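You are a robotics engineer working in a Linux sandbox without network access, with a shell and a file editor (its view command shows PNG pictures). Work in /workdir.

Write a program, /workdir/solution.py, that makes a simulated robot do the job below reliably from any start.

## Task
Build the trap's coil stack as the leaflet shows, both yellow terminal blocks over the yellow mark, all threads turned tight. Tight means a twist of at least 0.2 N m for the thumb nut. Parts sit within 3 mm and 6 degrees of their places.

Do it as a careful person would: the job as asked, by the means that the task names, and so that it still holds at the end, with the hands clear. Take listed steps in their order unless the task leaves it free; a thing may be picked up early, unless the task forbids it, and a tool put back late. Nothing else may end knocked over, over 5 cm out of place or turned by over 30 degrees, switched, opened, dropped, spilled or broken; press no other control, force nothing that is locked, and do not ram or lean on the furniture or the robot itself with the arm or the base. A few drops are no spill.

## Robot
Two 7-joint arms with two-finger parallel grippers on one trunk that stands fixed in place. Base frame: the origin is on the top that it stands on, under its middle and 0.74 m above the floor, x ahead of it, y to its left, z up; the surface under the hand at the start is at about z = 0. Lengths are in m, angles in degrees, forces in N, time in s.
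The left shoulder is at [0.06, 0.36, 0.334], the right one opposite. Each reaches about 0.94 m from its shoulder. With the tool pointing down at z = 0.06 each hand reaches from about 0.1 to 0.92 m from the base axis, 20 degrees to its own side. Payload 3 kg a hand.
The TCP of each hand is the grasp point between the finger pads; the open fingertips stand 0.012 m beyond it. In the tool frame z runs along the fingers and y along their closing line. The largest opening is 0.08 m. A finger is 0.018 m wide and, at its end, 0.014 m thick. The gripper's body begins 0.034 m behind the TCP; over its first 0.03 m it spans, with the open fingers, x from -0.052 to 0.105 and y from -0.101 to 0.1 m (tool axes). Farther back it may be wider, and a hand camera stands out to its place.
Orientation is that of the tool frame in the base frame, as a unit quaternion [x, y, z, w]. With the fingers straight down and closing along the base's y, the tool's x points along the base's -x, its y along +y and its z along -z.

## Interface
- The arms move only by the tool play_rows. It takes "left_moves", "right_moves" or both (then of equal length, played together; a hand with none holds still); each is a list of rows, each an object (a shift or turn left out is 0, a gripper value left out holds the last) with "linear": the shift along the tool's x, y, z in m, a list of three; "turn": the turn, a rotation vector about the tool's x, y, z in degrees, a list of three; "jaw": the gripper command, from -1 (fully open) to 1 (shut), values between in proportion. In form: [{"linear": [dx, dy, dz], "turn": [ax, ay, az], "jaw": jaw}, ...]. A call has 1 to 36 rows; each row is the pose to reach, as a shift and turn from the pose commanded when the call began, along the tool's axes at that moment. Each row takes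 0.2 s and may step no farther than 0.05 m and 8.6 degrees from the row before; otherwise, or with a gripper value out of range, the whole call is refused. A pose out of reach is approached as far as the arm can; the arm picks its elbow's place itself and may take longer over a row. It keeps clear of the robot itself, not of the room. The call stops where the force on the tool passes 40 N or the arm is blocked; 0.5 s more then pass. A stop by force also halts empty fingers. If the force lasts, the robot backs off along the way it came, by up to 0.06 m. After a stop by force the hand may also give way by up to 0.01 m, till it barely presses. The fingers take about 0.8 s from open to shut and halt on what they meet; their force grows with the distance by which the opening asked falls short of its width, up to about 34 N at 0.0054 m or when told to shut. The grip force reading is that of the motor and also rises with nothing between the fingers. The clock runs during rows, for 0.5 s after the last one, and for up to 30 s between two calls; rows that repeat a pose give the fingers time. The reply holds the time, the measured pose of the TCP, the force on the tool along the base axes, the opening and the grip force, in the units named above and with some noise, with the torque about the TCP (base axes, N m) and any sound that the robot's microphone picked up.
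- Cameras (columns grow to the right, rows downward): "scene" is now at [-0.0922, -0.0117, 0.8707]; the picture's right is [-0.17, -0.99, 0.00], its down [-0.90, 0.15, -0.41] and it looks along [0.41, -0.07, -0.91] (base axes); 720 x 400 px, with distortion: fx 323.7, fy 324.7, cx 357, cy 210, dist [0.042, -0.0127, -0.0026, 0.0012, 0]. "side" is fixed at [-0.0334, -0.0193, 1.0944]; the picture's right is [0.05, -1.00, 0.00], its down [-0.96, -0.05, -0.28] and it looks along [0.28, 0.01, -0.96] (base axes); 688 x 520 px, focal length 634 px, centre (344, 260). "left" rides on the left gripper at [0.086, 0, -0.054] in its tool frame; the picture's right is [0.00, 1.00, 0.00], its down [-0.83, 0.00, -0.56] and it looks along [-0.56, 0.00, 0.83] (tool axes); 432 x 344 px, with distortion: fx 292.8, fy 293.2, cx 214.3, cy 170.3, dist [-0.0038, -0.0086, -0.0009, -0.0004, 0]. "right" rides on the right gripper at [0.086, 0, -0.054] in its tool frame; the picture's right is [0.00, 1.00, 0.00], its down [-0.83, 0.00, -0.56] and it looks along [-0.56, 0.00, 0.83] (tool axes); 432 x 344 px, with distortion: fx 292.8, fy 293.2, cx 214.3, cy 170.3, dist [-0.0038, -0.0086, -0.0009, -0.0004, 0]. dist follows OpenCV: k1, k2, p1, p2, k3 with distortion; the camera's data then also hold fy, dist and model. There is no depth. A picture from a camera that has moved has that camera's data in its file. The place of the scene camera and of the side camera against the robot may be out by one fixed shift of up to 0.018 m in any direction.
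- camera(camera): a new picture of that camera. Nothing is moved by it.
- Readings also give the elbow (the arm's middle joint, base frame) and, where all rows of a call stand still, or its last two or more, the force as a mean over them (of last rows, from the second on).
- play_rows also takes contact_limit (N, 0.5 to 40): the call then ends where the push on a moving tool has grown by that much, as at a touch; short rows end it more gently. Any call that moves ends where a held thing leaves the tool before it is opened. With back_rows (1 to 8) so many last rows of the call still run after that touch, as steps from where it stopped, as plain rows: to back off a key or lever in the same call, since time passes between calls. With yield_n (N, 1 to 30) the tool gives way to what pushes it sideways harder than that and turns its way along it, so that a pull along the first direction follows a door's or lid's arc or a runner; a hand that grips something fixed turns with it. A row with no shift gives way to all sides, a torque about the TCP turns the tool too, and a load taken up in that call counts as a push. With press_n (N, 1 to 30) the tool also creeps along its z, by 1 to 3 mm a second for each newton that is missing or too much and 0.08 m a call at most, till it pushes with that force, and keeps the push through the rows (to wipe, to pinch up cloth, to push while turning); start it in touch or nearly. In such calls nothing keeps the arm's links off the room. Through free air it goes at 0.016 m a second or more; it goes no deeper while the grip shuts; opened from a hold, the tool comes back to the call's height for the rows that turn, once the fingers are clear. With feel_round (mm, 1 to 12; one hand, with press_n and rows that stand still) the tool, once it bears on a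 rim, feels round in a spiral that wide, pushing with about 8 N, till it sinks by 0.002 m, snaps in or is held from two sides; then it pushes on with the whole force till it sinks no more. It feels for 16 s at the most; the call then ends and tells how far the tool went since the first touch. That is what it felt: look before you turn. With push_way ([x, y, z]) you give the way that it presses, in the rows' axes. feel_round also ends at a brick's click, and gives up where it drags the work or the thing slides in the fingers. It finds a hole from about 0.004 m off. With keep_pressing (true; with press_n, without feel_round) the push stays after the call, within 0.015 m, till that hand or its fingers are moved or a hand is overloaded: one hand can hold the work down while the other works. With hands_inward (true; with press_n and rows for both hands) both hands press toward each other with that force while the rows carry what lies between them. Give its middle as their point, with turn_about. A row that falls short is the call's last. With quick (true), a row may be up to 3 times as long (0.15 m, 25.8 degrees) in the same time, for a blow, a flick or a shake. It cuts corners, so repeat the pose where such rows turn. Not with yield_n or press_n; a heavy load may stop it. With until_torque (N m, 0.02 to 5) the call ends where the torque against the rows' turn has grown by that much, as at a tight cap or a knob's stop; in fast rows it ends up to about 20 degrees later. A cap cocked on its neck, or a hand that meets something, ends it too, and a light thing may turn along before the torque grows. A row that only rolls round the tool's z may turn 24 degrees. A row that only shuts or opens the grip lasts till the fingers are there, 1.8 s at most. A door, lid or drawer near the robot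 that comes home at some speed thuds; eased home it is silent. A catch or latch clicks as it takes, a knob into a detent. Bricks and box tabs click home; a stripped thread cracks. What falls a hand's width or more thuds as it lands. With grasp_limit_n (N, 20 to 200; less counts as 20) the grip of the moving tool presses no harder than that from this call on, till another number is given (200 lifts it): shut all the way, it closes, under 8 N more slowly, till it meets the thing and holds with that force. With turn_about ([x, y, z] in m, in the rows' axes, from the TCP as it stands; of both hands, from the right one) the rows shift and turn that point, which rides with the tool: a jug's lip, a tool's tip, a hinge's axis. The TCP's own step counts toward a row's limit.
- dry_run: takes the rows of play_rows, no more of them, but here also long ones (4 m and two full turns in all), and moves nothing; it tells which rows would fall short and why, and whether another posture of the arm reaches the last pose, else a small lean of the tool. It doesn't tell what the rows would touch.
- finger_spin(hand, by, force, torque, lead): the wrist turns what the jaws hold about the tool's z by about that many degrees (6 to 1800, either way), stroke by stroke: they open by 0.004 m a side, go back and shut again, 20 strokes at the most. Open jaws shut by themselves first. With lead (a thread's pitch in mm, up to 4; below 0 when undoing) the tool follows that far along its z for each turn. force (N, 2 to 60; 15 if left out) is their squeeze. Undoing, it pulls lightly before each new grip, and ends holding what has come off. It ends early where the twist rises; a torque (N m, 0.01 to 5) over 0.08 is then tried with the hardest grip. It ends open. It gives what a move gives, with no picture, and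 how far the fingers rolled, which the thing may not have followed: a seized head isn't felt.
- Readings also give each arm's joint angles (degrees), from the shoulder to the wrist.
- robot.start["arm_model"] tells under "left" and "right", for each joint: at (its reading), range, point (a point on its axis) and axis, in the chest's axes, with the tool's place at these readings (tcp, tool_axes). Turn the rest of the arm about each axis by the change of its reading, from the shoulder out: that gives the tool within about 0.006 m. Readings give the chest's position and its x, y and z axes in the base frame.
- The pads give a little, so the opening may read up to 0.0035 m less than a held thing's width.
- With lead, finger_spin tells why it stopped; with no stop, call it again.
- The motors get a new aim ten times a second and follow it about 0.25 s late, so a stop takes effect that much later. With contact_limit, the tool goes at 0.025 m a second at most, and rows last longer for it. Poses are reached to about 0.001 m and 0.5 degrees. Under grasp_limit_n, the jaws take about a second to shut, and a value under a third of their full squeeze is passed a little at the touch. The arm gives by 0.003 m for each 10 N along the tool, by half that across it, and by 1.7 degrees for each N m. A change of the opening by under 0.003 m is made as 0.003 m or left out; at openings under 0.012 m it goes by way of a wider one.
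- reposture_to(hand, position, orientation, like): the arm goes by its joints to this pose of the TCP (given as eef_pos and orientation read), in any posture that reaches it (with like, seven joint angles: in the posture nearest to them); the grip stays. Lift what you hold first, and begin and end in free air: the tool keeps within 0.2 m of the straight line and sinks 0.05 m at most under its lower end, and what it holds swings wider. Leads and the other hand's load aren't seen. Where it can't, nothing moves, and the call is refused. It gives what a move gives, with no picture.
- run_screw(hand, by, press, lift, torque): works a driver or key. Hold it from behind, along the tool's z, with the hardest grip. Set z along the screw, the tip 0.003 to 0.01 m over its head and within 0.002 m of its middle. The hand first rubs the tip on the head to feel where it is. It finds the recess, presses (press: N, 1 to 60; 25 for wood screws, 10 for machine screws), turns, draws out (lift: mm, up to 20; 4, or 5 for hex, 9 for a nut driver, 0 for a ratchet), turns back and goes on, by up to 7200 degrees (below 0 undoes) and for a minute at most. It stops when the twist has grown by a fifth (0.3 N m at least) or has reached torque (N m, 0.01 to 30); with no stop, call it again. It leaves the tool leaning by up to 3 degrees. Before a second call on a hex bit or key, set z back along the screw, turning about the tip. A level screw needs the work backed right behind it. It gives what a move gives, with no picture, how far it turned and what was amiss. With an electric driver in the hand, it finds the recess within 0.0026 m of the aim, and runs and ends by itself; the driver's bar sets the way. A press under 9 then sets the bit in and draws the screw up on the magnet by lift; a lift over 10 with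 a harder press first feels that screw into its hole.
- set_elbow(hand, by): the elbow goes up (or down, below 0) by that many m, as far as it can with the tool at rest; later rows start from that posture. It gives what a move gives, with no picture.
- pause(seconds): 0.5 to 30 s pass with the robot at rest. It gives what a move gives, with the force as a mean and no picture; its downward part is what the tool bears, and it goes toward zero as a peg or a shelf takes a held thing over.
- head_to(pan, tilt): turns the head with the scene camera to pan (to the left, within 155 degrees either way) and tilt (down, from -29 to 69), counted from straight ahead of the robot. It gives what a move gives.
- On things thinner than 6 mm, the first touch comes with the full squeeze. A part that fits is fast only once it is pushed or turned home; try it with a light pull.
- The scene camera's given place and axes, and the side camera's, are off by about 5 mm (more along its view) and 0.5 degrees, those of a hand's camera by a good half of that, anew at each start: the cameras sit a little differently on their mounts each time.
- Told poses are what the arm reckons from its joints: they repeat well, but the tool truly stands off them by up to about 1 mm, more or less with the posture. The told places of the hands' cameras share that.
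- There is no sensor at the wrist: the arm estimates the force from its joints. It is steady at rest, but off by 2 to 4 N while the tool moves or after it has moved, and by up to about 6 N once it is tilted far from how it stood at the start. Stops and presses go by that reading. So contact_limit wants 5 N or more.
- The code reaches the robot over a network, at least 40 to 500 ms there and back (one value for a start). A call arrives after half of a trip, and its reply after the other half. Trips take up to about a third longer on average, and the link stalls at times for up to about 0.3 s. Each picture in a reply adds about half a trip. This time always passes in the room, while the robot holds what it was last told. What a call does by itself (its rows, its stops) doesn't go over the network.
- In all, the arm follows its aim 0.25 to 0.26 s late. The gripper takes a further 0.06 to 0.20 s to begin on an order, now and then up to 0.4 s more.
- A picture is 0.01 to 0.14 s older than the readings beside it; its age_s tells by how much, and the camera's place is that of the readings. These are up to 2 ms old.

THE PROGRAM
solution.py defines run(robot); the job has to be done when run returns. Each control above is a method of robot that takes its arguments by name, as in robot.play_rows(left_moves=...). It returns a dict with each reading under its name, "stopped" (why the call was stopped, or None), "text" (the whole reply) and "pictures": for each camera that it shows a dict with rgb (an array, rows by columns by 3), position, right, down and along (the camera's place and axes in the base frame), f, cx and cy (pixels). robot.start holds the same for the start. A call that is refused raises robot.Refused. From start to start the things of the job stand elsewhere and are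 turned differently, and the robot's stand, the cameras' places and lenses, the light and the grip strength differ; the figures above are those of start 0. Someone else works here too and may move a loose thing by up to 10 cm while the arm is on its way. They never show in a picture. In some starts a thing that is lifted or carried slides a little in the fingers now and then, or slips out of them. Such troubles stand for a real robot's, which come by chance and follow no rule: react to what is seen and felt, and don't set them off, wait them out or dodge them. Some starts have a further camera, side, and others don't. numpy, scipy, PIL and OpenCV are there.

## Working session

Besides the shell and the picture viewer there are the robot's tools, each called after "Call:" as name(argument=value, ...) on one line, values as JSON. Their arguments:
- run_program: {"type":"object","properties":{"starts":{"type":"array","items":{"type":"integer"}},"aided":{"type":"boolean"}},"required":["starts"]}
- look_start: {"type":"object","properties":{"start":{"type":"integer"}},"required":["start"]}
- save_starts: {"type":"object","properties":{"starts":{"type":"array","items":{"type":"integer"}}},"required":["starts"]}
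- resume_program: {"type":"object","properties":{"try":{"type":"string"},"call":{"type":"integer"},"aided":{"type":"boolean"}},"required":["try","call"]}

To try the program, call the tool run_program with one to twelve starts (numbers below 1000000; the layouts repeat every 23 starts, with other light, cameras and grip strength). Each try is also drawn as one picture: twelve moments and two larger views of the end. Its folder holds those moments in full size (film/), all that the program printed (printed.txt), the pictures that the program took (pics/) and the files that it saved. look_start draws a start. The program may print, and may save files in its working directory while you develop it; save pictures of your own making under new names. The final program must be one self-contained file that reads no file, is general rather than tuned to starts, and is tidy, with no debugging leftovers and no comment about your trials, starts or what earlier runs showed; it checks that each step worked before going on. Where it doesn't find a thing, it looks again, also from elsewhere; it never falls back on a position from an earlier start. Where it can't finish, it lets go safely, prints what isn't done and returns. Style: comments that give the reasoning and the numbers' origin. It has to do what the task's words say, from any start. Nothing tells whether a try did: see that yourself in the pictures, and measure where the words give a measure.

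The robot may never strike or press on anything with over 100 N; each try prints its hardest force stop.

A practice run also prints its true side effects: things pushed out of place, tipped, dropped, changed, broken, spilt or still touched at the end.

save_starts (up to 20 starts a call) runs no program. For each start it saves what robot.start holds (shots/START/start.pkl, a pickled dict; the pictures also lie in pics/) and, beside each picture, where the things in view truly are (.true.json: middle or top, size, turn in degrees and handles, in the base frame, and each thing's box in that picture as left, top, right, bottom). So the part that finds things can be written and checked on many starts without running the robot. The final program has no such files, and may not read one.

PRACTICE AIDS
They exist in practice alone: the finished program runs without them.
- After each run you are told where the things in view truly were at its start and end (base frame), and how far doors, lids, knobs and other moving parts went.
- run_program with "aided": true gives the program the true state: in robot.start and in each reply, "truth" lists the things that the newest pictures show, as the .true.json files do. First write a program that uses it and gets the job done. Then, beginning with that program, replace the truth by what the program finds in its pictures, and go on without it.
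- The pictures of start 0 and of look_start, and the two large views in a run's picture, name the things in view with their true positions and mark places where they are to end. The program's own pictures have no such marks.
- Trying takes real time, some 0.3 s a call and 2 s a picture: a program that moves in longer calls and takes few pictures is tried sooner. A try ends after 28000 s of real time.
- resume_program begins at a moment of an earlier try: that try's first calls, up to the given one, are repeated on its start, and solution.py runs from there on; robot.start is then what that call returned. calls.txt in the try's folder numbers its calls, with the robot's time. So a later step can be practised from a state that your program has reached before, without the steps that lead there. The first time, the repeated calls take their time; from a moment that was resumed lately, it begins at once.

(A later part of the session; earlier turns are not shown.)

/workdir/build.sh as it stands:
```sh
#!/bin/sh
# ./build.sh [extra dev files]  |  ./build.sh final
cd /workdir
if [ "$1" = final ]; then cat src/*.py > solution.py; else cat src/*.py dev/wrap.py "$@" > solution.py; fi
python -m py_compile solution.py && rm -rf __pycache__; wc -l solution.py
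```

Call:
run_program(starts=[690,691,692,693,694,695,696,697,698,699,700,701])

```text
start 690: the program ran to its end; ended at 1099 s after 268 calls; force stops 0; side effects: none; picture: runs/030_start690/film.png
truly, at the start (base frame, m): red coil middle [0.19, 0.079, 0.011], turned 177.0 degrees; blue coil middle [0.46, -0.21, 0.011], turned -102.0 degrees; cell cradle middle [0.396, 0.139, 0.008], turned -87.0 degrees; glass cell middle [0.329, 0.37, 0.011], turned 140.0 degrees; clamp plate middle [0.18, -0.159, 0.01], turned -74.0 degrees; spacer sleeve middle [0.113, 0.217, 0.014], turned 60.0 degrees; spacer sleeve middle [0.184, 0.161, 0.014], turned -23.0 degrees; spacer sleeve middle [0.452, 0.248, 0.014], turned -130.0 degrees; spacer sleeve middle [0.247, 0.258, 0.014], turned -50.0 degrees; thumb nut middle [0.361, -0.48, 0.008], turned -22.0 degrees; thumb nut middle [0.318, -0.237, 0.008], turned 8.0 degrees; thumb nut middle [0.503, -0.369, 0.008], turned -6.0 degrees; thumb nut middle [0.372, -0.331, 0.008], turned 15.0 degrees; leaflet middle [0.661, -0.055, 0.133], turned -89.0 degrees; tape measure middle [0.69, -0.58, 0.033], turned -70.0 degrees; ruler middle [0.7, 0.4, 0.002], turned -86.0 degrees
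truly, at the end (base frame, m): red coil middle [0.351, -0.05, 0.025], turned -90.0 degrees; blue coil middle [0.349, -0.05, 0.08], turned -90.0 degrees; cell cradle middle [0.35, -0.049, 0.044], turned -90.0 degrees; glass cell middle [0.35, -0.05, 0.052], turned 91.0 degrees; clamp plate middle [0.351, -0.05, 0.1], turned -90.0 degrees; spacer sleeve middle [0.315, -0.097, 0.055], turned -155.0 degrees; spacer sleeve middle [0.386, -0.097, 0.055], turned -97.0 degrees; spacer sleeve middle [0.386, -0.003, 0.055], turned -86.0 degrees; spacer sleeve middle [0.314, -0.003, 0.055], turned -94.0 degrees; thumb nut middle [0.314, -0.097, 0.103], turned 48.0 degrees; thumb nut middle [0.386, -0.097, 0.103], turned 65.0 degrees; thumb nut middle [0.386, -0.003, 0.103], turned -32.0 degrees; thumb nut middle [0.314, -0.003, 0.103], turned -1.0 degrees
The stack is built and its four nuts are tight.

start 691: the program ran to its end; ended at 1112 s after 298 calls; force stops 0; side effects: none; picture: runs/030_start691/film.png
truly, at the start (base frame, m): red coil middle [0.378, 0.259, 0.011], turned -27.0 degrees; blue coil middle [0.502, -0.258, 0.011], turned 85.0 degrees; cell cradle middle [0.151, 0.054, 0.008], turned -107.0 degrees; glass cell middle [0.49, 0.412, 0.011], turned -120.0 degrees; clamp plate middle [0.171, -0.167, 0.01], turned 20.0 degrees; spacer sleeve middle [0.507, 0.171, 0.014], turned -79.0 degrees; spacer sleeve middle [0.275, 0.323, 0.014], turned 120.0 degrees; spacer sleeve middle [0.298, 0.389, 0.014], turned -172.0 degrees; spacer sleeve middle [0.359, 0.487, 0.014], turned -129.0 degrees; thumb nut middle [0.299, -0.074, 0.008], turned 156.0 degrees; thumb nut middle [0.342, -0.307, 0.008], turned 14.0 degrees; thumb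 nut middle [0.172, -0.343, 0.008], turned 174.0 degrees; thumb nut middle [0.384, -0.378, 0.008], turned -140.0 degrees; leaflet middle [0.644, 0.046, 0.133], turned -94.0 degrees; ruler middle [0.7, 0.5, 0.002], turned -86.0 degrees
truly, at the end (base frame, m): red coil middle [0.349, 0.05, 0.025], turned -90.0 degrees; blue coil middle [0.349, 0.05, 0.08], turned -90.0 degrees; cell cradle middle [0.351, 0.049, 0.044], turned -90.0 degrees; glass cell middle [0.35, 0.05, 0.052], turned -90.0 degrees; clamp plate middle [0.35, 0.05, 0.1], turned 91.0 degrees; spacer sleeve middle [0.386, 0.004, 0.055], turned -111.0 degrees; spacer sleeve middle [0.386, 0.097, 0.055], turned 121.0 degrees; spacer sleeve middle [0.314, 0.097, 0.055], turned -172.0 degrees; spacer sleeve middle [0.314, 0.003, 0.055], turned 7.0 degrees; thumb nut middle [0.314, 0.097, 0.103], turned 139.0 degrees; thumb nut middle [0.386, 0.003, 0.103], turned 15.0 degrees; thumb nut middle [0.314, 0.003, 0.103], turned -147.0 degrees; thumb nut middle [0.386, 0.097, 0.103], turned -86.0 degrees
Trying again: the glass cell is not where it was.
Trying again: the thumb nut needs another grip.
The stack is built and its four nuts are tight.

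start 692: the program ran to its end; ended at 1257 s after 374 calls; force stops 0; side effects: none; picture: runs/030_start692/film.png
truly, at the start (base frame, m): red coil middle [0.149, 0.107, 0.011], turned 170.0 degrees; blue coil middle [0.459, -0.137, 0.011], turned -17.0 degrees; cell cradle middle [0.397, 0.385, 0.008], turned -78.0 degrees; glass cell middle [0.466, 0.556, 0.011], turned -150.0 degrees; clamp plate middle [0.289, -0.078, 0.01], turned -84.0 degrees; spacer sleeve middle [0.243, 0.45, 0.014], turned 143.0 degrees; spacer sleeve middle [0.287, 0.284, 0.014], turned -151.0 degrees; spacer sleeve middle [0.547, 0.56, 0.014], turned 125.0 degrees; thumb nut middle [0.404, -0.249, 0.008], turned 171.0 degrees; thumb nut middle [0.155, -0.06, 0.008], turned 131.0 degrees; thumb nut middle [0.212, -0.196, 0.008], turned 166.0 degrees; thumb nut middle [0.269, 0.025, 0.008], turned 136.0 degrees; leaflet middle [0.664, 0.149, 0.133], turned -90.0 degrees
truly, at the end (base frame, m): red coil middle [0.35, 0.15, 0.025], turned -90.0 degrees; blue coil middle [0.351, 0.15, 0.08], turned -90.0 degrees; cell cradle middle [0.35, 0.149, 0.044], turned 90.0 degrees; glass cell middle [0.349, 0.15, 0.052], turned 90.0 degrees; clamp plate middle [0.351, 0.151, 0.1], turned -90.0 degrees; spacer sleeve middle [0.386, 0.197, 0.055], turned 112.0 degrees; spacer sleeve middle [0.314, 0.197, 0.055], turned 65.0 degrees; spacer sleeve middle [0.386, 0.103, 0.055], turned 94.0 degrees; thumb nut middle [0.386, 0.103, 0.103], turned -106.0 degrees; thumb nut middle [0.314, 0.103, 0.103], turned -60.0 degrees; thumb nut middle [0.386, 0.197, 0.103], turned 119.0 degrees; thumb nut middle [0.314, 0.197, 0.103], turned 140.0 degrees
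Trying again: the cell cradle slipped out of the fingers.
Trying again: neither arm can reach the spacer sleeve.
Looking from elsewhere: no way was found for the left arm.
Trying again: the blue coil slipped out of the fingers.
Trying again: the thumb nut slipped out of the fingers.
The stack is built and its four nuts are tight.

start 693: the program ran to its end; ended at 1309 s after 322 calls; force stops 0; side effects: none; picture: runs/030_start693/film.png
truly, at the start (base frame, m): red coil middle [0.22, 0.214, 0.011], turned 135.0 degrees; blue coil middle [0.373, -0.353, 0.011], turned -23.0 degrees; cell cradle middle [0.43, 0.123, 0.008], turned 98.0 degrees; glass cell middle [0.068, 0.222, 0.011], turned 153.0 degrees; clamp plate middle [0.209, -0.295, 0.01], turned 72.0 degrees; spacer sleeve middle [0.341, 0.275, 0.014], turned 153.0 degrees; spacer sleeve middle [0.288, 0.077, 0.014], turned -115.0 degrees; spacer sleeve middle [0.147, -0.07, 0.014], turned 102.0 degrees; spacer sleeve middle [0.213, 0.078, 0.014], turned -124.0 degrees; thumb nut middle [0.493, -0.406, 0.008], turned 37.0 degrees; thumb nut middle [0.202, -0.511, 0.008], turned 61.0 degrees; thumb nut middle [0.266, -0.457, 0.008], turned -122.0 degrees; thumb nut middle [0.432, -0.233, 0.008], turned 157.0 degrees; leaflet middle [0.61, -0.107, 0.133], turned -88.0 degrees; ruler middle [0.65, 0.35, 0.002], turned -86.0 degrees; tape measure middle [0.64, -0.63, 0.033], turned -70.0 degrees
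truly, at the end (base frame, m): red coil middle [0.301, -0.1, 0.025], turned -90.0 degrees; blue coil middle [0.301, -0.1, 0.08], turned -90.0 degrees; cell cradle middle [0.3, -0.101, 0.044], turned 90.0 degrees; glass cell middle [0.3, -0.1, 0.052], turned -90.0 degrees; clamp plate middle [0.3, -0.101, 0.1], turned 90.0 degrees; spacer sleeve middle [0.336, -0.148, 0.055], turned 99.0 degrees; spacer sleeve middle [0.264, -0.053, 0.055], turned -126.0 degrees; spacer sleeve middle [0.264, -0.147, 0.055], turned 121.0 degrees; spacer sleeve middle [0.337, -0.053, 0.055], turned -125.0 degrees; thumb nut middle [0.264, -0.053, 0.103], turned 116.0 degrees; thumb nut middle [0.264, -0.147, 0.103], turned -34.0 degrees; thumb nut middle [0.336, -0.053, 0.103], turned -62.0 degrees; thumb nut middle [0.336, -0.147, 0.103], turned 122.0 degrees
Trying again: the spacer sleeve cannot be made out in the fingers.
The stack is built and its four nuts are tight.

start 694: the program ran to its end; ended at 1145 s after 288 calls; force stops 0; side effects: none; picture: runs/030_start694/film.png
truly, at the start (base frame, m): red coil middle [0.141, -0.054, 0.011], turned -81.0 degrees; blue coil middle [0.422, -0.293, 0.011], turned -166.0 degrees; cell cradle middle [0.431, 0.172, 0.008], turned -171.0 degrees; glass cell middle [0.558, 0.279, 0.011], turned -158.0 degrees; clamp plate middle [0.529, -0.484, 0.01], turned -137.0 degrees; spacer sleeve middle [0.417, 0.084, 0.014], turned 32.0 degrees; spacer sleeve middle [0.369, 0.36, 0.014], turned 127.0 degrees; spacer sleeve middle [0.228, 0.366, 0.014], turned -21.0 degrees; spacer sleeve middle [0.291, 0.091, 0.014], turned -21.0 degrees; thumb nut middle [0.245, -0.211, 0.008], turned 1.0 degrees; thumb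 nut middle [0.282, -0.453, 0.008], turned -83.0 degrees; thumb nut middle [0.295, -0.199, 0.008], turned 153.0 degrees; thumb nut middle [0.234, -0.483, 0.008], turned 86.0 degrees; leaflet middle [0.64, -0.106, 0.133], turned -88.0 degrees; ruler middle [0.7, 0.4, 0.002], turned -86.0 degrees
truly, at the end (base frame, m): red coil middle [0.351, -0.05, 0.025], turned -90.0 degrees; blue coil middle [0.351, -0.05, 0.08], turned -90.0 degrees; cell cradle middle [0.35, -0.051, 0.044], turned -90.0 degrees; glass cell middle [0.35, -0.051, 0.052], turned 90.0 degrees; clamp plate middle [0.351, -0.05, 0.1], turned -90.0 degrees; spacer sleeve middle [0.386, -0.097, 0.055], turned 45.0 degrees; spacer sleeve middle [0.386, -0.003, 0.055], turned 157.0 degrees; spacer sleeve middle [0.314, -0.097, 0.055], turned 73.0 degrees; spacer sleeve middle [0.314, -0.003, 0.055], turned -66.0 degrees; thumb nut middle [0.386, -0.097, 0.103], turned -107.0 degrees; thumb nut middle [0.386, -0.003, 0.103], turned 163.0 degrees; thumb nut middle [0.314, -0.003, 0.103], turned 165.0 degrees; thumb nut middle [0.314, -0.097, 0.103], turned -57.0 degrees
The stack is built and its four nuts are tight.

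start 695: the program ran to its end; ended at 1199 s after 296 calls; force stops 1, the hardest at 40 N; side effects: none; picture: runs/030_start695/film.png
truly, at the start (base frame, m): red coil middle [0.137, 0.026, 0.011], turned 108.0 degrees; blue coil middle [0.538, -0.402, 0.011], turned -103.0 degrees; cell cradle middle [0.465, 0.184, 0.008], turned -178.0 degrees; glass cell middle [0.235, 0.217, 0.011], turned 160.0 degrees; clamp plate middle [0.439, -0.233, 0.01], turned 120.0 degrees; spacer sleeve middle [0.334, 0.215, 0.014], turned 97.0 degrees; spacer sleeve middle [0.32, 0.303, 0.014], turned 124.0 degrees; spacer sleeve middle [0.164, 0.297, 0.014], turned -178.0 degrees; spacer sleeve middle [0.552, 0.357, 0.014], turned 55.0 degrees; thumb nut middle [0.127, -0.127, 0.008], turned 95.0 degrees; thumb nut middle [0.223, -0.092, 0.008], turned -128.0 degrees; thumb nut middle [0.24, -0.502, 0.008], turned 4.0 degrees; thumb nut middle [0.328, -0.37, 0.008], turned -134.0 degrees; leaflet middle [0.658, -0.004, 0.133], turned -88.0 degrees; ruler middle [0.7, 0.4, 0.002], turned -86.0 degrees
truly, at the end (base frame, m): red coil middle [0.35, -0.05, 0.025], turned -90.0 degrees; blue coil middle [0.35, -0.051, 0.08], turned -90.0 degrees; cell cradle middle [0.35, -0.049, 0.044], turned -90.0 degrees; glass cell middle [0.35, -0.049, 0.052], turned 91.0 degrees; clamp plate middle [0.351, -0.05, 0.1], turned 90.0 degrees; spacer sleeve middle [0.386, -0.097, 0.055], turned 51.0 degrees; spacer sleeve middle [0.386, -0.003, 0.055], turned 124.0 degrees; spacer sleeve middle [0.314, -0.097, 0.055], turned -14.0 degrees; spacer sleeve middle [0.314, -0.003, 0.055], turned -79.0 degrees; thumb nut middle [0.314, -0.003, 0.103], turned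 50.0 degrees; thumb nut middle [0.386, -0.003, 0.103], turned -112.0 degrees; thumb nut middle [0.314, -0.097, 0.103], turned -148.0 degrees; thumb nut middle [0.386, -0.097, 0.103], turned -103.0 degrees
Trying again: the spacer sleeve needs another grip.
Trying again: the spacer sleeve needs another grip.
Trying again: the spacer sleeve needs another grip.
The stack is built and its four nuts are tight.

start 696: the program ran to its end; ended at 1045 s after 296 calls; force stops 0; side effects: none; picture: runs/030_start696/film.png
truly, at the start (base frame, m): red coil middle [0.216, 0.258, 0.011], turned -101.0 degrees; blue coil middle [0.46, -0.216, 0.011], turned -56.0 degrees; cell cradle middle [0.357, 0.352, 0.008], turned -98.0 degrees; glass cell middle [0.535, 0.418, 0.011], turned 158.0 degrees; clamp plate middle [0.12, -0.143, 0.01], turned -26.0 degrees; spacer sleeve middle [0.327, 0.189, 0.014], turned -159.0 degrees; spacer sleeve middle [0.219, 0.439, 0.014], turned 151.0 degrees; spacer sleeve middle [0.214, 0.393, 0.014], turned 73.0 degrees; spacer sleeve middle [0.301, 0.448, 0.014], turned 141.0 degrees; thumb nut middle [0.344, -0.249, 0.008], turned 166.0 degrees; thumb nut middle [0.286, -0.156, 0.008], turned -90.0 degrees; thumb nut middle [0.16, -0.028, 0.008], turned 47.0 degrees; thumb nut middle [0.208, -0.36, 0.008], turned 95.0 degrees; leaflet middle [0.597, 0.109, 0.133], turned -91.0 degrees; ruler middle [0.7, 0.5, 0.002], turned -86.0 degrees
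truly, at the end (base frame, m): red coil middle [0.351, 0.05, 0.025], turned -90.0 degrees; blue coil middle [0.35, 0.05, 0.08], turned -90.0 degrees; cell cradle middle [0.351, 0.049, 0.044], turned -90.0 degrees; glass cell middle [0.351, 0.049, 0.052], turned 90.0 degrees; clamp plate middle [0.35, 0.05, 0.1], turned 90.0 degrees; spacer sleeve middle [0.386, 0.003, 0.055], turned 155.0 degrees; spacer sleeve middle [0.314, 0.004, 0.055], turned 165.0 degrees; spacer sleeve middle [0.313, 0.097, 0.055], turned 118.0 degrees; spacer sleeve middle [0.386, 0.097, 0.055], turned 82.0 degrees; thumb nut middle [0.314, 0.097, 0.103], turned -90.0 degrees; thumb nut middle [0.386, 0.003, 0.103], turned -111.0 degrees; thumb nut middle [0.386, 0.097, 0.103], turned 25.0 degrees; thumb nut middle [0.314, 0.003, 0.103], turned 75.0 degrees
Trying again: the clamp plate slipped out of the fingers.
The stack is built and its four nuts are tight.

start 697: the program ran to its end; ended at 1118 s after 324 calls; force stops 0; side effects: none; picture: runs/030_start697/film.png
truly, at the start (base frame, m): red coil middle [0.174, -0.062, 0.011], turned -150.0 degrees; blue coil middle [0.466, -0.512, 0.011], turned 137.0 degrees; cell cradle middle [0.433, 0.047, 0.008], turned -130.0 degrees; glass cell middle [0.145, 0.151, 0.011], turned -74.0 degrees; clamp plate middle [0.304, -0.334, 0.01], turned 27.0 degrees; spacer sleeve middle [0.247, 0.072, 0.014], turned -36.0 degrees; spacer sleeve middle [0.485, 0.268, 0.014], turned -126.0 degrees; spacer sleeve middle [0.266, 0.215, 0.014], turned 113.0 degrees; spacer sleeve middle [0.189, 0.263, 0.014], turned 142.0 degrees; thumb nut middle [0.301, -0.636, 0.008], turned -139.0 degrees; thumb nut middle [0.193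, -0.269, 0.008], turned -6.0 degrees; leaflet middle [0.634, -0.2, 0.133], turned -86.0 degrees
truly, at the end (base frame, m): red coil middle [0.349, -0.15, 0.025], turned -90.0 degrees; blue coil middle [0.35, -0.15, 0.08], turned -90.0 degrees; cell cradle middle [0.35, -0.149, 0.044], turned 90.0 degrees; glass cell middle [0.35, -0.15, 0.052], turned -89.0 degrees; clamp plate middle [0.35, -0.149, 0.1], turned 90.0 degrees; spacer sleeve middle [0.385, -0.197, 0.055], turned -81.0 degrees; spacer sleeve middle [0.314, -0.103, 0.055], turned -127.0 degrees; spacer sleeve middle [0.386, -0.103, 0.055], turned 114.0 degrees; spacer sleeve middle [0.314, -0.197, 0.055], turned -127.0 degrees; thumb nut middle [0.386, -0.197, 0.103], turned 11.0 degrees; thumb nut middle [0.314, -0.103, 0.103], turned 45.0 degrees; thumb nut middle [0.386, -0.103, 0.103], turned 92.0 degrees; thumb nut middle [0.314, -0.197, 0.103], turned 90.0 degrees
The stack is built and its four nuts are tight.

start 698: the program ran to its end; ended at 1368 s after 358 calls; force stops 0; side effects: none; picture: runs/030_start698/film.png
truly, at the start (base frame, m): red coil middle [0.184, -0.227, 0.011], turned -60.0 degrees; blue coil middle [0.392, -0.459, 0.011], turned 22.0 degrees; cell cradle middle [0.154, -0.017, 0.008], turned -179.0 degrees; glass cell middle [0.214, 0.309, 0.011], turned -25.0 degrees; clamp plate middle [0.204, -0.457, 0.01], turned 131.0 degrees; spacer sleeve middle [0.289, 0.3, 0.014], turned -10.0 degrees; spacer sleeve middle [0.454, -0.047, 0.014], turned -125.0 degrees; spacer sleeve middle [0.367, -0.006, 0.014], turned 107.0 degrees; spacer sleeve middle [0.278, -0.032, 0.014], turned 57.0 degrees; thumb nut middle [0.506, -0.417, 0.008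], turned -109.0 degrees; thumb nut middle [0.179, -0.613, 0.008], turned 111.0 degrees; thumb nut middle [0.27, -0.625, 0.008], turned -61.0 degrees; thumb nut middle [0.323, -0.312, 0.008], turned 164.0 degrees; leaflet middle [0.646, -0.115, 0.133], turned -94.0 degrees; tape measure middle [0.69, -0.68, 0.033], turned -70.0 degrees
truly, at the end (base frame, m): red coil middle [0.351, -0.15, 0.025], turned -90.0 degrees; blue coil middle [0.35, -0.15, 0.08], turned -90.0 degrees; cell cradle middle [0.35, -0.149, 0.044], turned -90.0 degrees; glass cell middle [0.351, -0.149, 0.052], turned -90.0 degrees; clamp plate middle [0.351, -0.151, 0.1], turned -90.0 degrees; spacer sleeve middle [0.386, -0.197, 0.055], turned -40.0 degrees; spacer sleeve middle [0.386, -0.102, 0.055], turned -132.0 degrees; spacer sleeve middle [0.314, -0.197, 0.055], turned 98.0 degrees; spacer sleeve middle [0.314, -0.103, 0.055], turned 57.0 degrees; thumb nut middle [0.386, -0.197, 0.103], turned -40.0 degrees; thumb nut middle [0.314, -0.197, 0.103], turned -149.0 degrees; thumb nut middle [0.386, -0.103, 0.103], turned 28.0 degrees; thumb nut middle [0.314, -0.103, 0.103], turned 117.0 degrees
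Trying again: the red coil slipped out of the fingers.
Trying again: the red coil slipped out of the fingers.
Trying again: the glass cell is not where it was.
Trying again: the glass cell needs another grip.
Trying again: neither arm can reach the glass cell.
The stack is built and its four nuts are tight.

start 699: the program ran to its end; ended at 1185 s after 286 calls; force stops 0; side effects: none; picture: runs/030_start699/film.png
truly, at the start (base frame, m): red coil middle [0.132, 0.184, 0.011], turned -135.0 degrees; blue coil middle [0.439, -0.205, 0.011], turned 120.0 degrees; cell cradle middle [0.305, 0.669, 0.008], turned 123.0 degrees; glass cell middle [0.342, 0.431, 0.011], turned -149.0 degrees; clamp plate middle [0.335, -0.056, 0.01], turned 176.0 degrees; spacer sleeve middle [0.501, 0.473, 0.014], turned -147.0 degrees; spacer sleeve middle [0.412, 0.449, 0.014], turned -35.0 degrees; spacer sleeve middle [0.151, 0.563, 0.014], turned 48.0 degrees; spacer sleeve middle [0.467, 0.408, 0.014], turned -42.0 degrees; thumb nut middle [0.437, -0.057, 0.008], turned 115.0 degrees; thumb nut middle [0.224, 0.017, 0.008], turned 176.0 degrees; thumb nut middle [0.475, 0.067, 0.008], turned -2.0 degrees; thumb nut middle [0.311, -0.154, 0.008], turned 141.0 degrees; leaflet middle [0.654, 0.166, 0.133], turned -91.0 degrees
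truly, at the end (base frame, m): red coil middle [0.351, 0.15, 0.025], turned -90.0 degrees; blue coil middle [0.349, 0.151, 0.08], turned -90.0 degrees; cell cradle middle [0.35, 0.149, 0.044], turned -90.0 degrees; glass cell middle [0.35, 0.15, 0.052], turned 90.0 degrees; clamp plate middle [0.349, 0.15, 0.1], turned -90.0 degrees; spacer sleeve middle [0.386, 0.103, 0.055], turned 106.0 degrees; spacer sleeve middle [0.386, 0.197, 0.055], turned -35.0 degrees; spacer sleeve middle [0.314, 0.104, 0.055], turned -56.0 degrees; spacer sleeve middle [0.314, 0.198, 0.055], turned -87.0 degrees; thumb nut middle [0.386, 0.103, 0.103], turned 82.0 degrees; thumb nut middle [0.386, 0.197, 0.103], turned 120.0 degrees; thumb nut middle [0.314, 0.197, 0.103], turned 89.0 degrees; thumb nut middle [0.314, 0.103, 0.103], turned 87.0 degrees
The stack is built and its four nuts are tight.

start 700: the program ran to its end; ended at 1124 s after 299 calls; force stops 0; side effects: none; picture: runs/030_start700/film.png
truly, at the start (base frame, m): red coil middle [0.251, 0.322, 0.011], turned 125.0 degrees; blue coil middle [0.187, 0.099, 0.011], turned -73.0 degrees; cell cradle middle [0.415, 0.417, 0.008], turned -16.0 degrees; glass cell middle [0.358, 0.544, 0.011], turned -179.0 degrees; clamp plate middle [0.057, -0.192, 0.01], turned -166.0 degrees; spacer sleeve middle [0.44, 0.662, 0.014], turned 129.0 degrees; spacer sleeve middle [0.255, 0.5, 0.014], turned 118.0 degrees; spacer sleeve middle [0.458, 0.323, 0.014], turned -150.0 degrees; spacer sleeve middle [0.425, 0.542, 0.014], turned -151.0 degrees; thumb nut middle [0.41, 0.021, 0.008], turned 10.0 degrees; thumb nut middle [0.385, -0.098, 0.008], turned -12.0 degrees; thumb nut middle [0.418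, -0.178, 0.008], turned -139.0 degrees; thumb nut middle [0.549, -0.193, 0.008], turned 132.0 degrees; leaflet middle [0.624, 0.183, 0.133], turned -87.0 degrees
truly, at the end (base frame, m): red coil middle [0.351, 0.151, 0.025], turned -90.0 degrees; blue coil middle [0.35, 0.151, 0.08], turned -90.0 degrees; cell cradle middle [0.349, 0.149, 0.044], turned -90.0 degrees; glass cell middle [0.349, 0.149, 0.052], turned 90.0 degrees; clamp plate middle [0.35, 0.151, 0.1], turned 90.0 degrees; spacer sleeve middle [0.386, 0.104, 0.055], turned 67.0 degrees; spacer sleeve middle [0.313, 0.103, 0.055], turned 58.0 degrees; spacer sleeve middle [0.314, 0.197, 0.055], turned 174.0 degrees; spacer sleeve middle [0.387, 0.197, 0.055], turned 96.0 degrees; thumb nut middle [0.314, 0.103, 0.103], turned -57.0 degrees; thumb nut middle [0.386, 0.103, 0.103], turned -60.0 degrees; thumb nut middle [0.386, 0.197, 0.103], turned 163.0 degrees; thumb nut middle [0.314, 0.197, 0.103], turned -179.0 degrees
The stack is built and its four nuts are tight.

start 701: the program ran to its end; ended at 1254 s after 400 calls; force stops 0; side effects: none; picture: runs/030_start701/film.png
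truly, at the start (base frame, m): red coil middle [0.075, 0.186, 0.011], turned 141.0 degrees; blue coil middle [0.342, -0.374, 0.011], turned -41.0 degrees; cell cradle middle [0.409, 0.226, 0.008], turned -57.0 degrees; glass cell middle [0.287, 0.38, 0.011], turned -144.0 degrees; clamp plate middle [0.162, 0.023, 0.01], turned 2.0 degrees; spacer sleeve middle [0.457, 0.007, 0.014], turned -43.0 degrees; spacer sleeve middle [0.301, 0.128, 0.014], turned 58.0 degrees; spacer sleeve middle [0.32, 0.084, 0.014], turned 87.0 degrees; spacer sleeve middle [0.256, 0.105, 0.014], turned -148.0 degrees; thumb nut middle [0.178, -0.134, 0.008], turned -33.0 degrees; thumb nut middle [0.167, -0.369, 0.008], turned 101.0 degrees; thumb nut middle [0.327, -0.208, 0.008], turned 152.0 degrees; leaflet middle [0.624, -0.021, 0.133], turned -94.0 degrees; ruler middle [0.7, 0.4, 0.002], turned -86.0 degrees
truly, at the end (base frame, m): red coil middle [0.35, -0.05, 0.025], turned -90.0 degrees; blue coil middle [0.351, -0.05, 0.08], turned -90.0 degrees; cell cradle middle [0.35, -0.049, 0.044], turned 90.0 degrees; glass cell middle [0.35, -0.049, 0.052], turned -89.0 degrees; clamp plate middle [0.35, -0.051, 0.1], turned 90.0 degrees; spacer sleeve middle [0.314, -0.097, 0.055], turned -53.0 degrees; spacer sleeve middle [0.386, -0.003, 0.055], turned 5.0 degrees; spacer sleeve middle [0.314, -0.003, 0.055], turned 50.0 degrees; spacer sleeve middle [0.386, -0.097, 0.055], turned 172.0 degrees; thumb nut middle [0.386, -0.097, 0.103], turned 6.0 degrees; thumb nut middle [0.314, -0.097, 0.103], turned -101.0 degrees; thumb nut middle [0.386, -0.003, 0.103], turned 77.0 degrees; thumb nut middle [0.314, -0.003, 0.103], turned 43.0 degrees
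Trying again: the thumb nut slipped out of the fingers.
Trying again: neither arm can reach the thumb nut.
The stack is built and its four nuts are tight.
```

```bash
cd /workdir; cmp solution.py dev/final_030.txt && echo same; ls runs/030_start692 | head; ls runs/030_start692/pics | wc -l; ls runs/030_start692/pics | grep png | tail -45 | tr '\n' ' '; echo; head -5 runs/030_start695/calls.txt; grep -n -i "stop\|40" runs/030_start695/calls.txt | head
```

```text
same
calls.txt
film
film.png
pics
printed.txt
solution.py
146
148_left.png 154_left.png 157_scene.png 159_left.png 161_left.png 163_left.png 166_scene.png 168_left.png 170_left.png 172_left.png 175_left.png 177_left.png 179_left.png 183_right.png 185_right.png 187_right.png 189_right.png 214_left.png 219_left.png 228_left.png 235_left.png 238_left.png 246_left.png 250_left.png 258_left.png 265_left.png 268_left.png 276_left.png 283_left.png 286_left.png 294_left.png 310_left.png 315_right.png 323_right.png 339_right.png 344_left.png 352_left.png 369_left.png 372_left.png 381_left.png 383_left.png 387_right.png 399_right.png 407_right.png 422_right.png 
1 0.2 s camera
2 4.4 s reposture_to
3 6.6 s reposture_to
4 6.8 s camera
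5 12.3 s reposture_to
40:40 95.0 s play_rows
140:140 272.6 s camera
179:179 340.3 s play_rows
240:240 747.6 s camera
257:257 840.8 s play_rows
```

View /workdir/runs/030_start692/film.png

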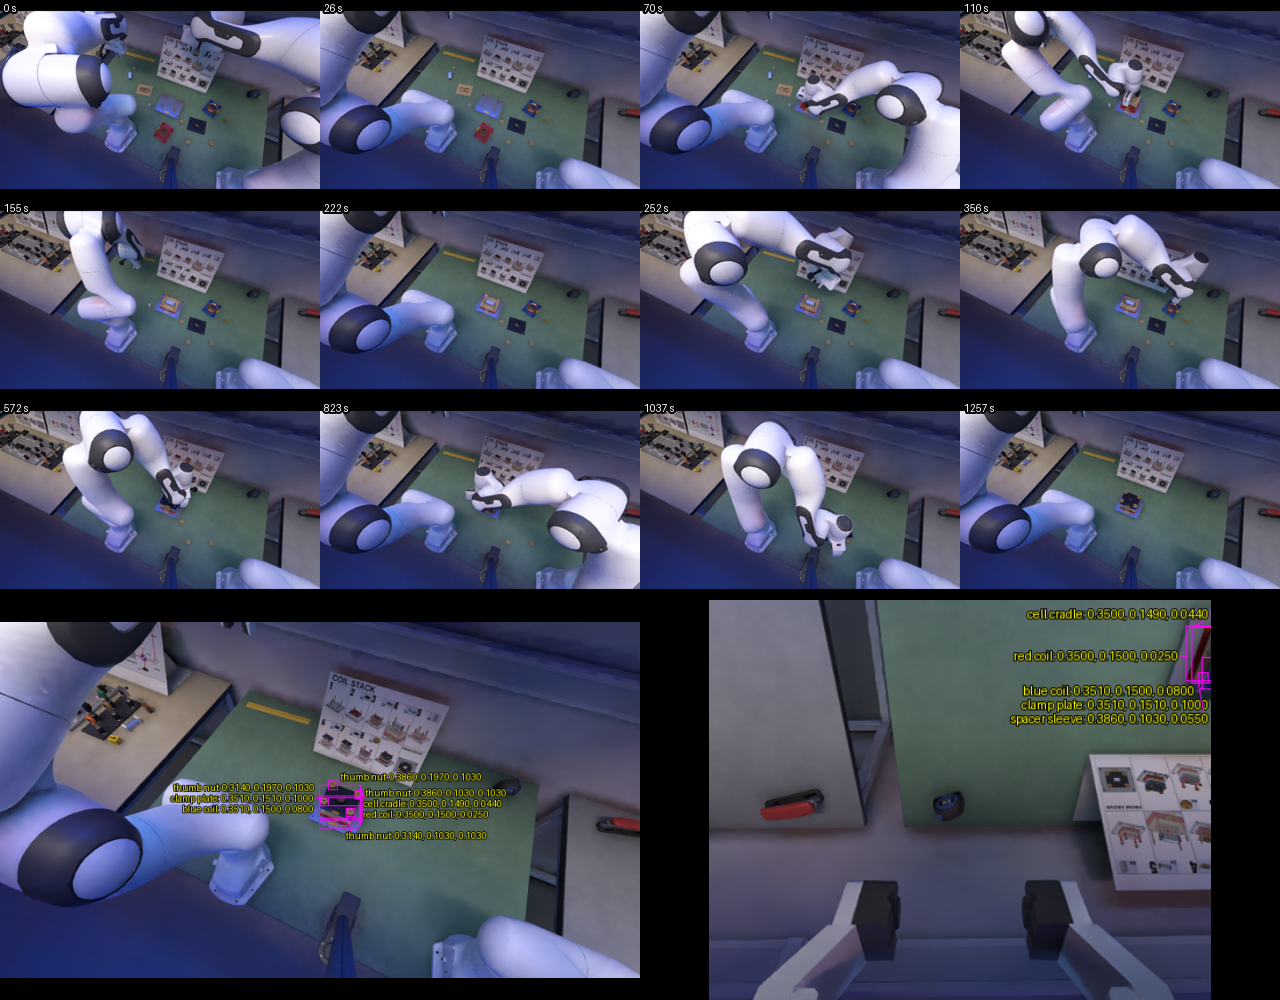

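```bash
cd /workdir; python - <<'EOF'
from PIL import Image, ImageDraw
import glob
names=['214_left','219_left','228_left','235_left','238_left','246_left']
W=Image.new('RGB',(432*3,344*2))
for i,n in enumerate(names):
    im=Image.open(f'runs/030_start692/pics/{n}.png').convert('RGB'); ImageDraw.Draw(im).text((4,4),n,fill=(255,255,0))
    W.paste(im,(432*(i%3),344*(i//3)))
W.save('/tmp/a.png')
EOF
```

```text
(no output)
```

View /tmp/a.png

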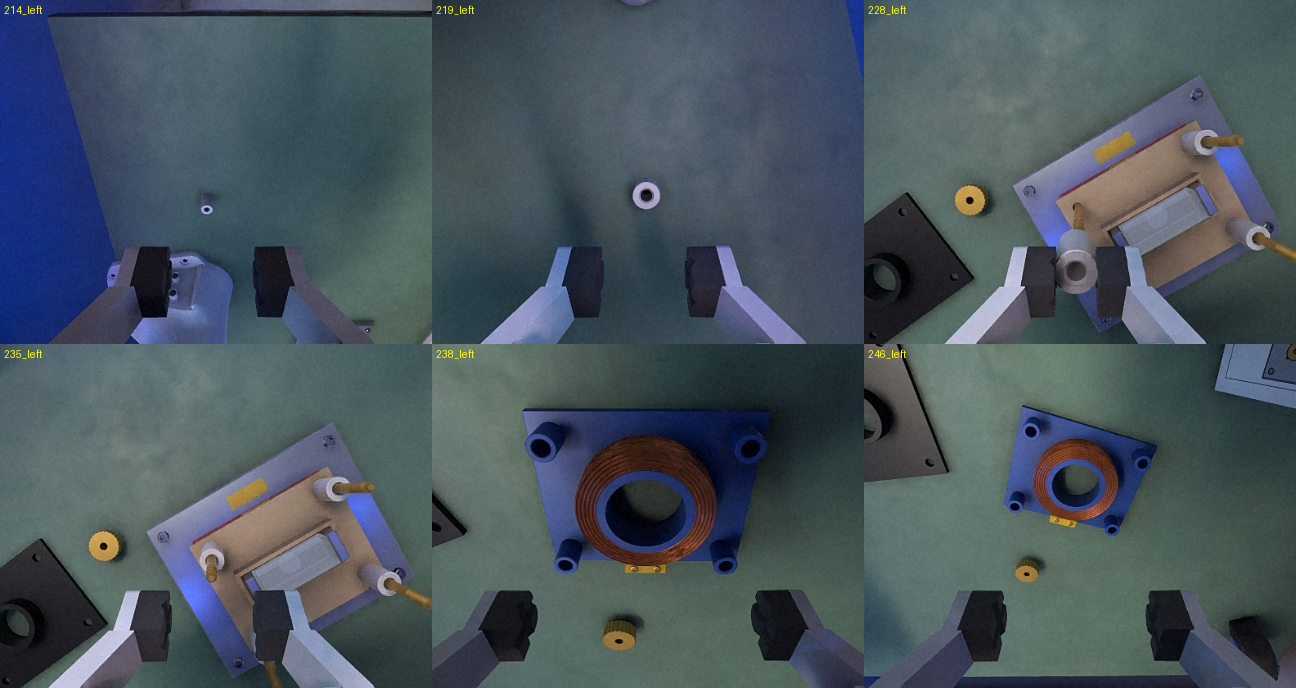

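```bash
cd /workdir; ./build.sh
```

```text
2041 solution.py
```

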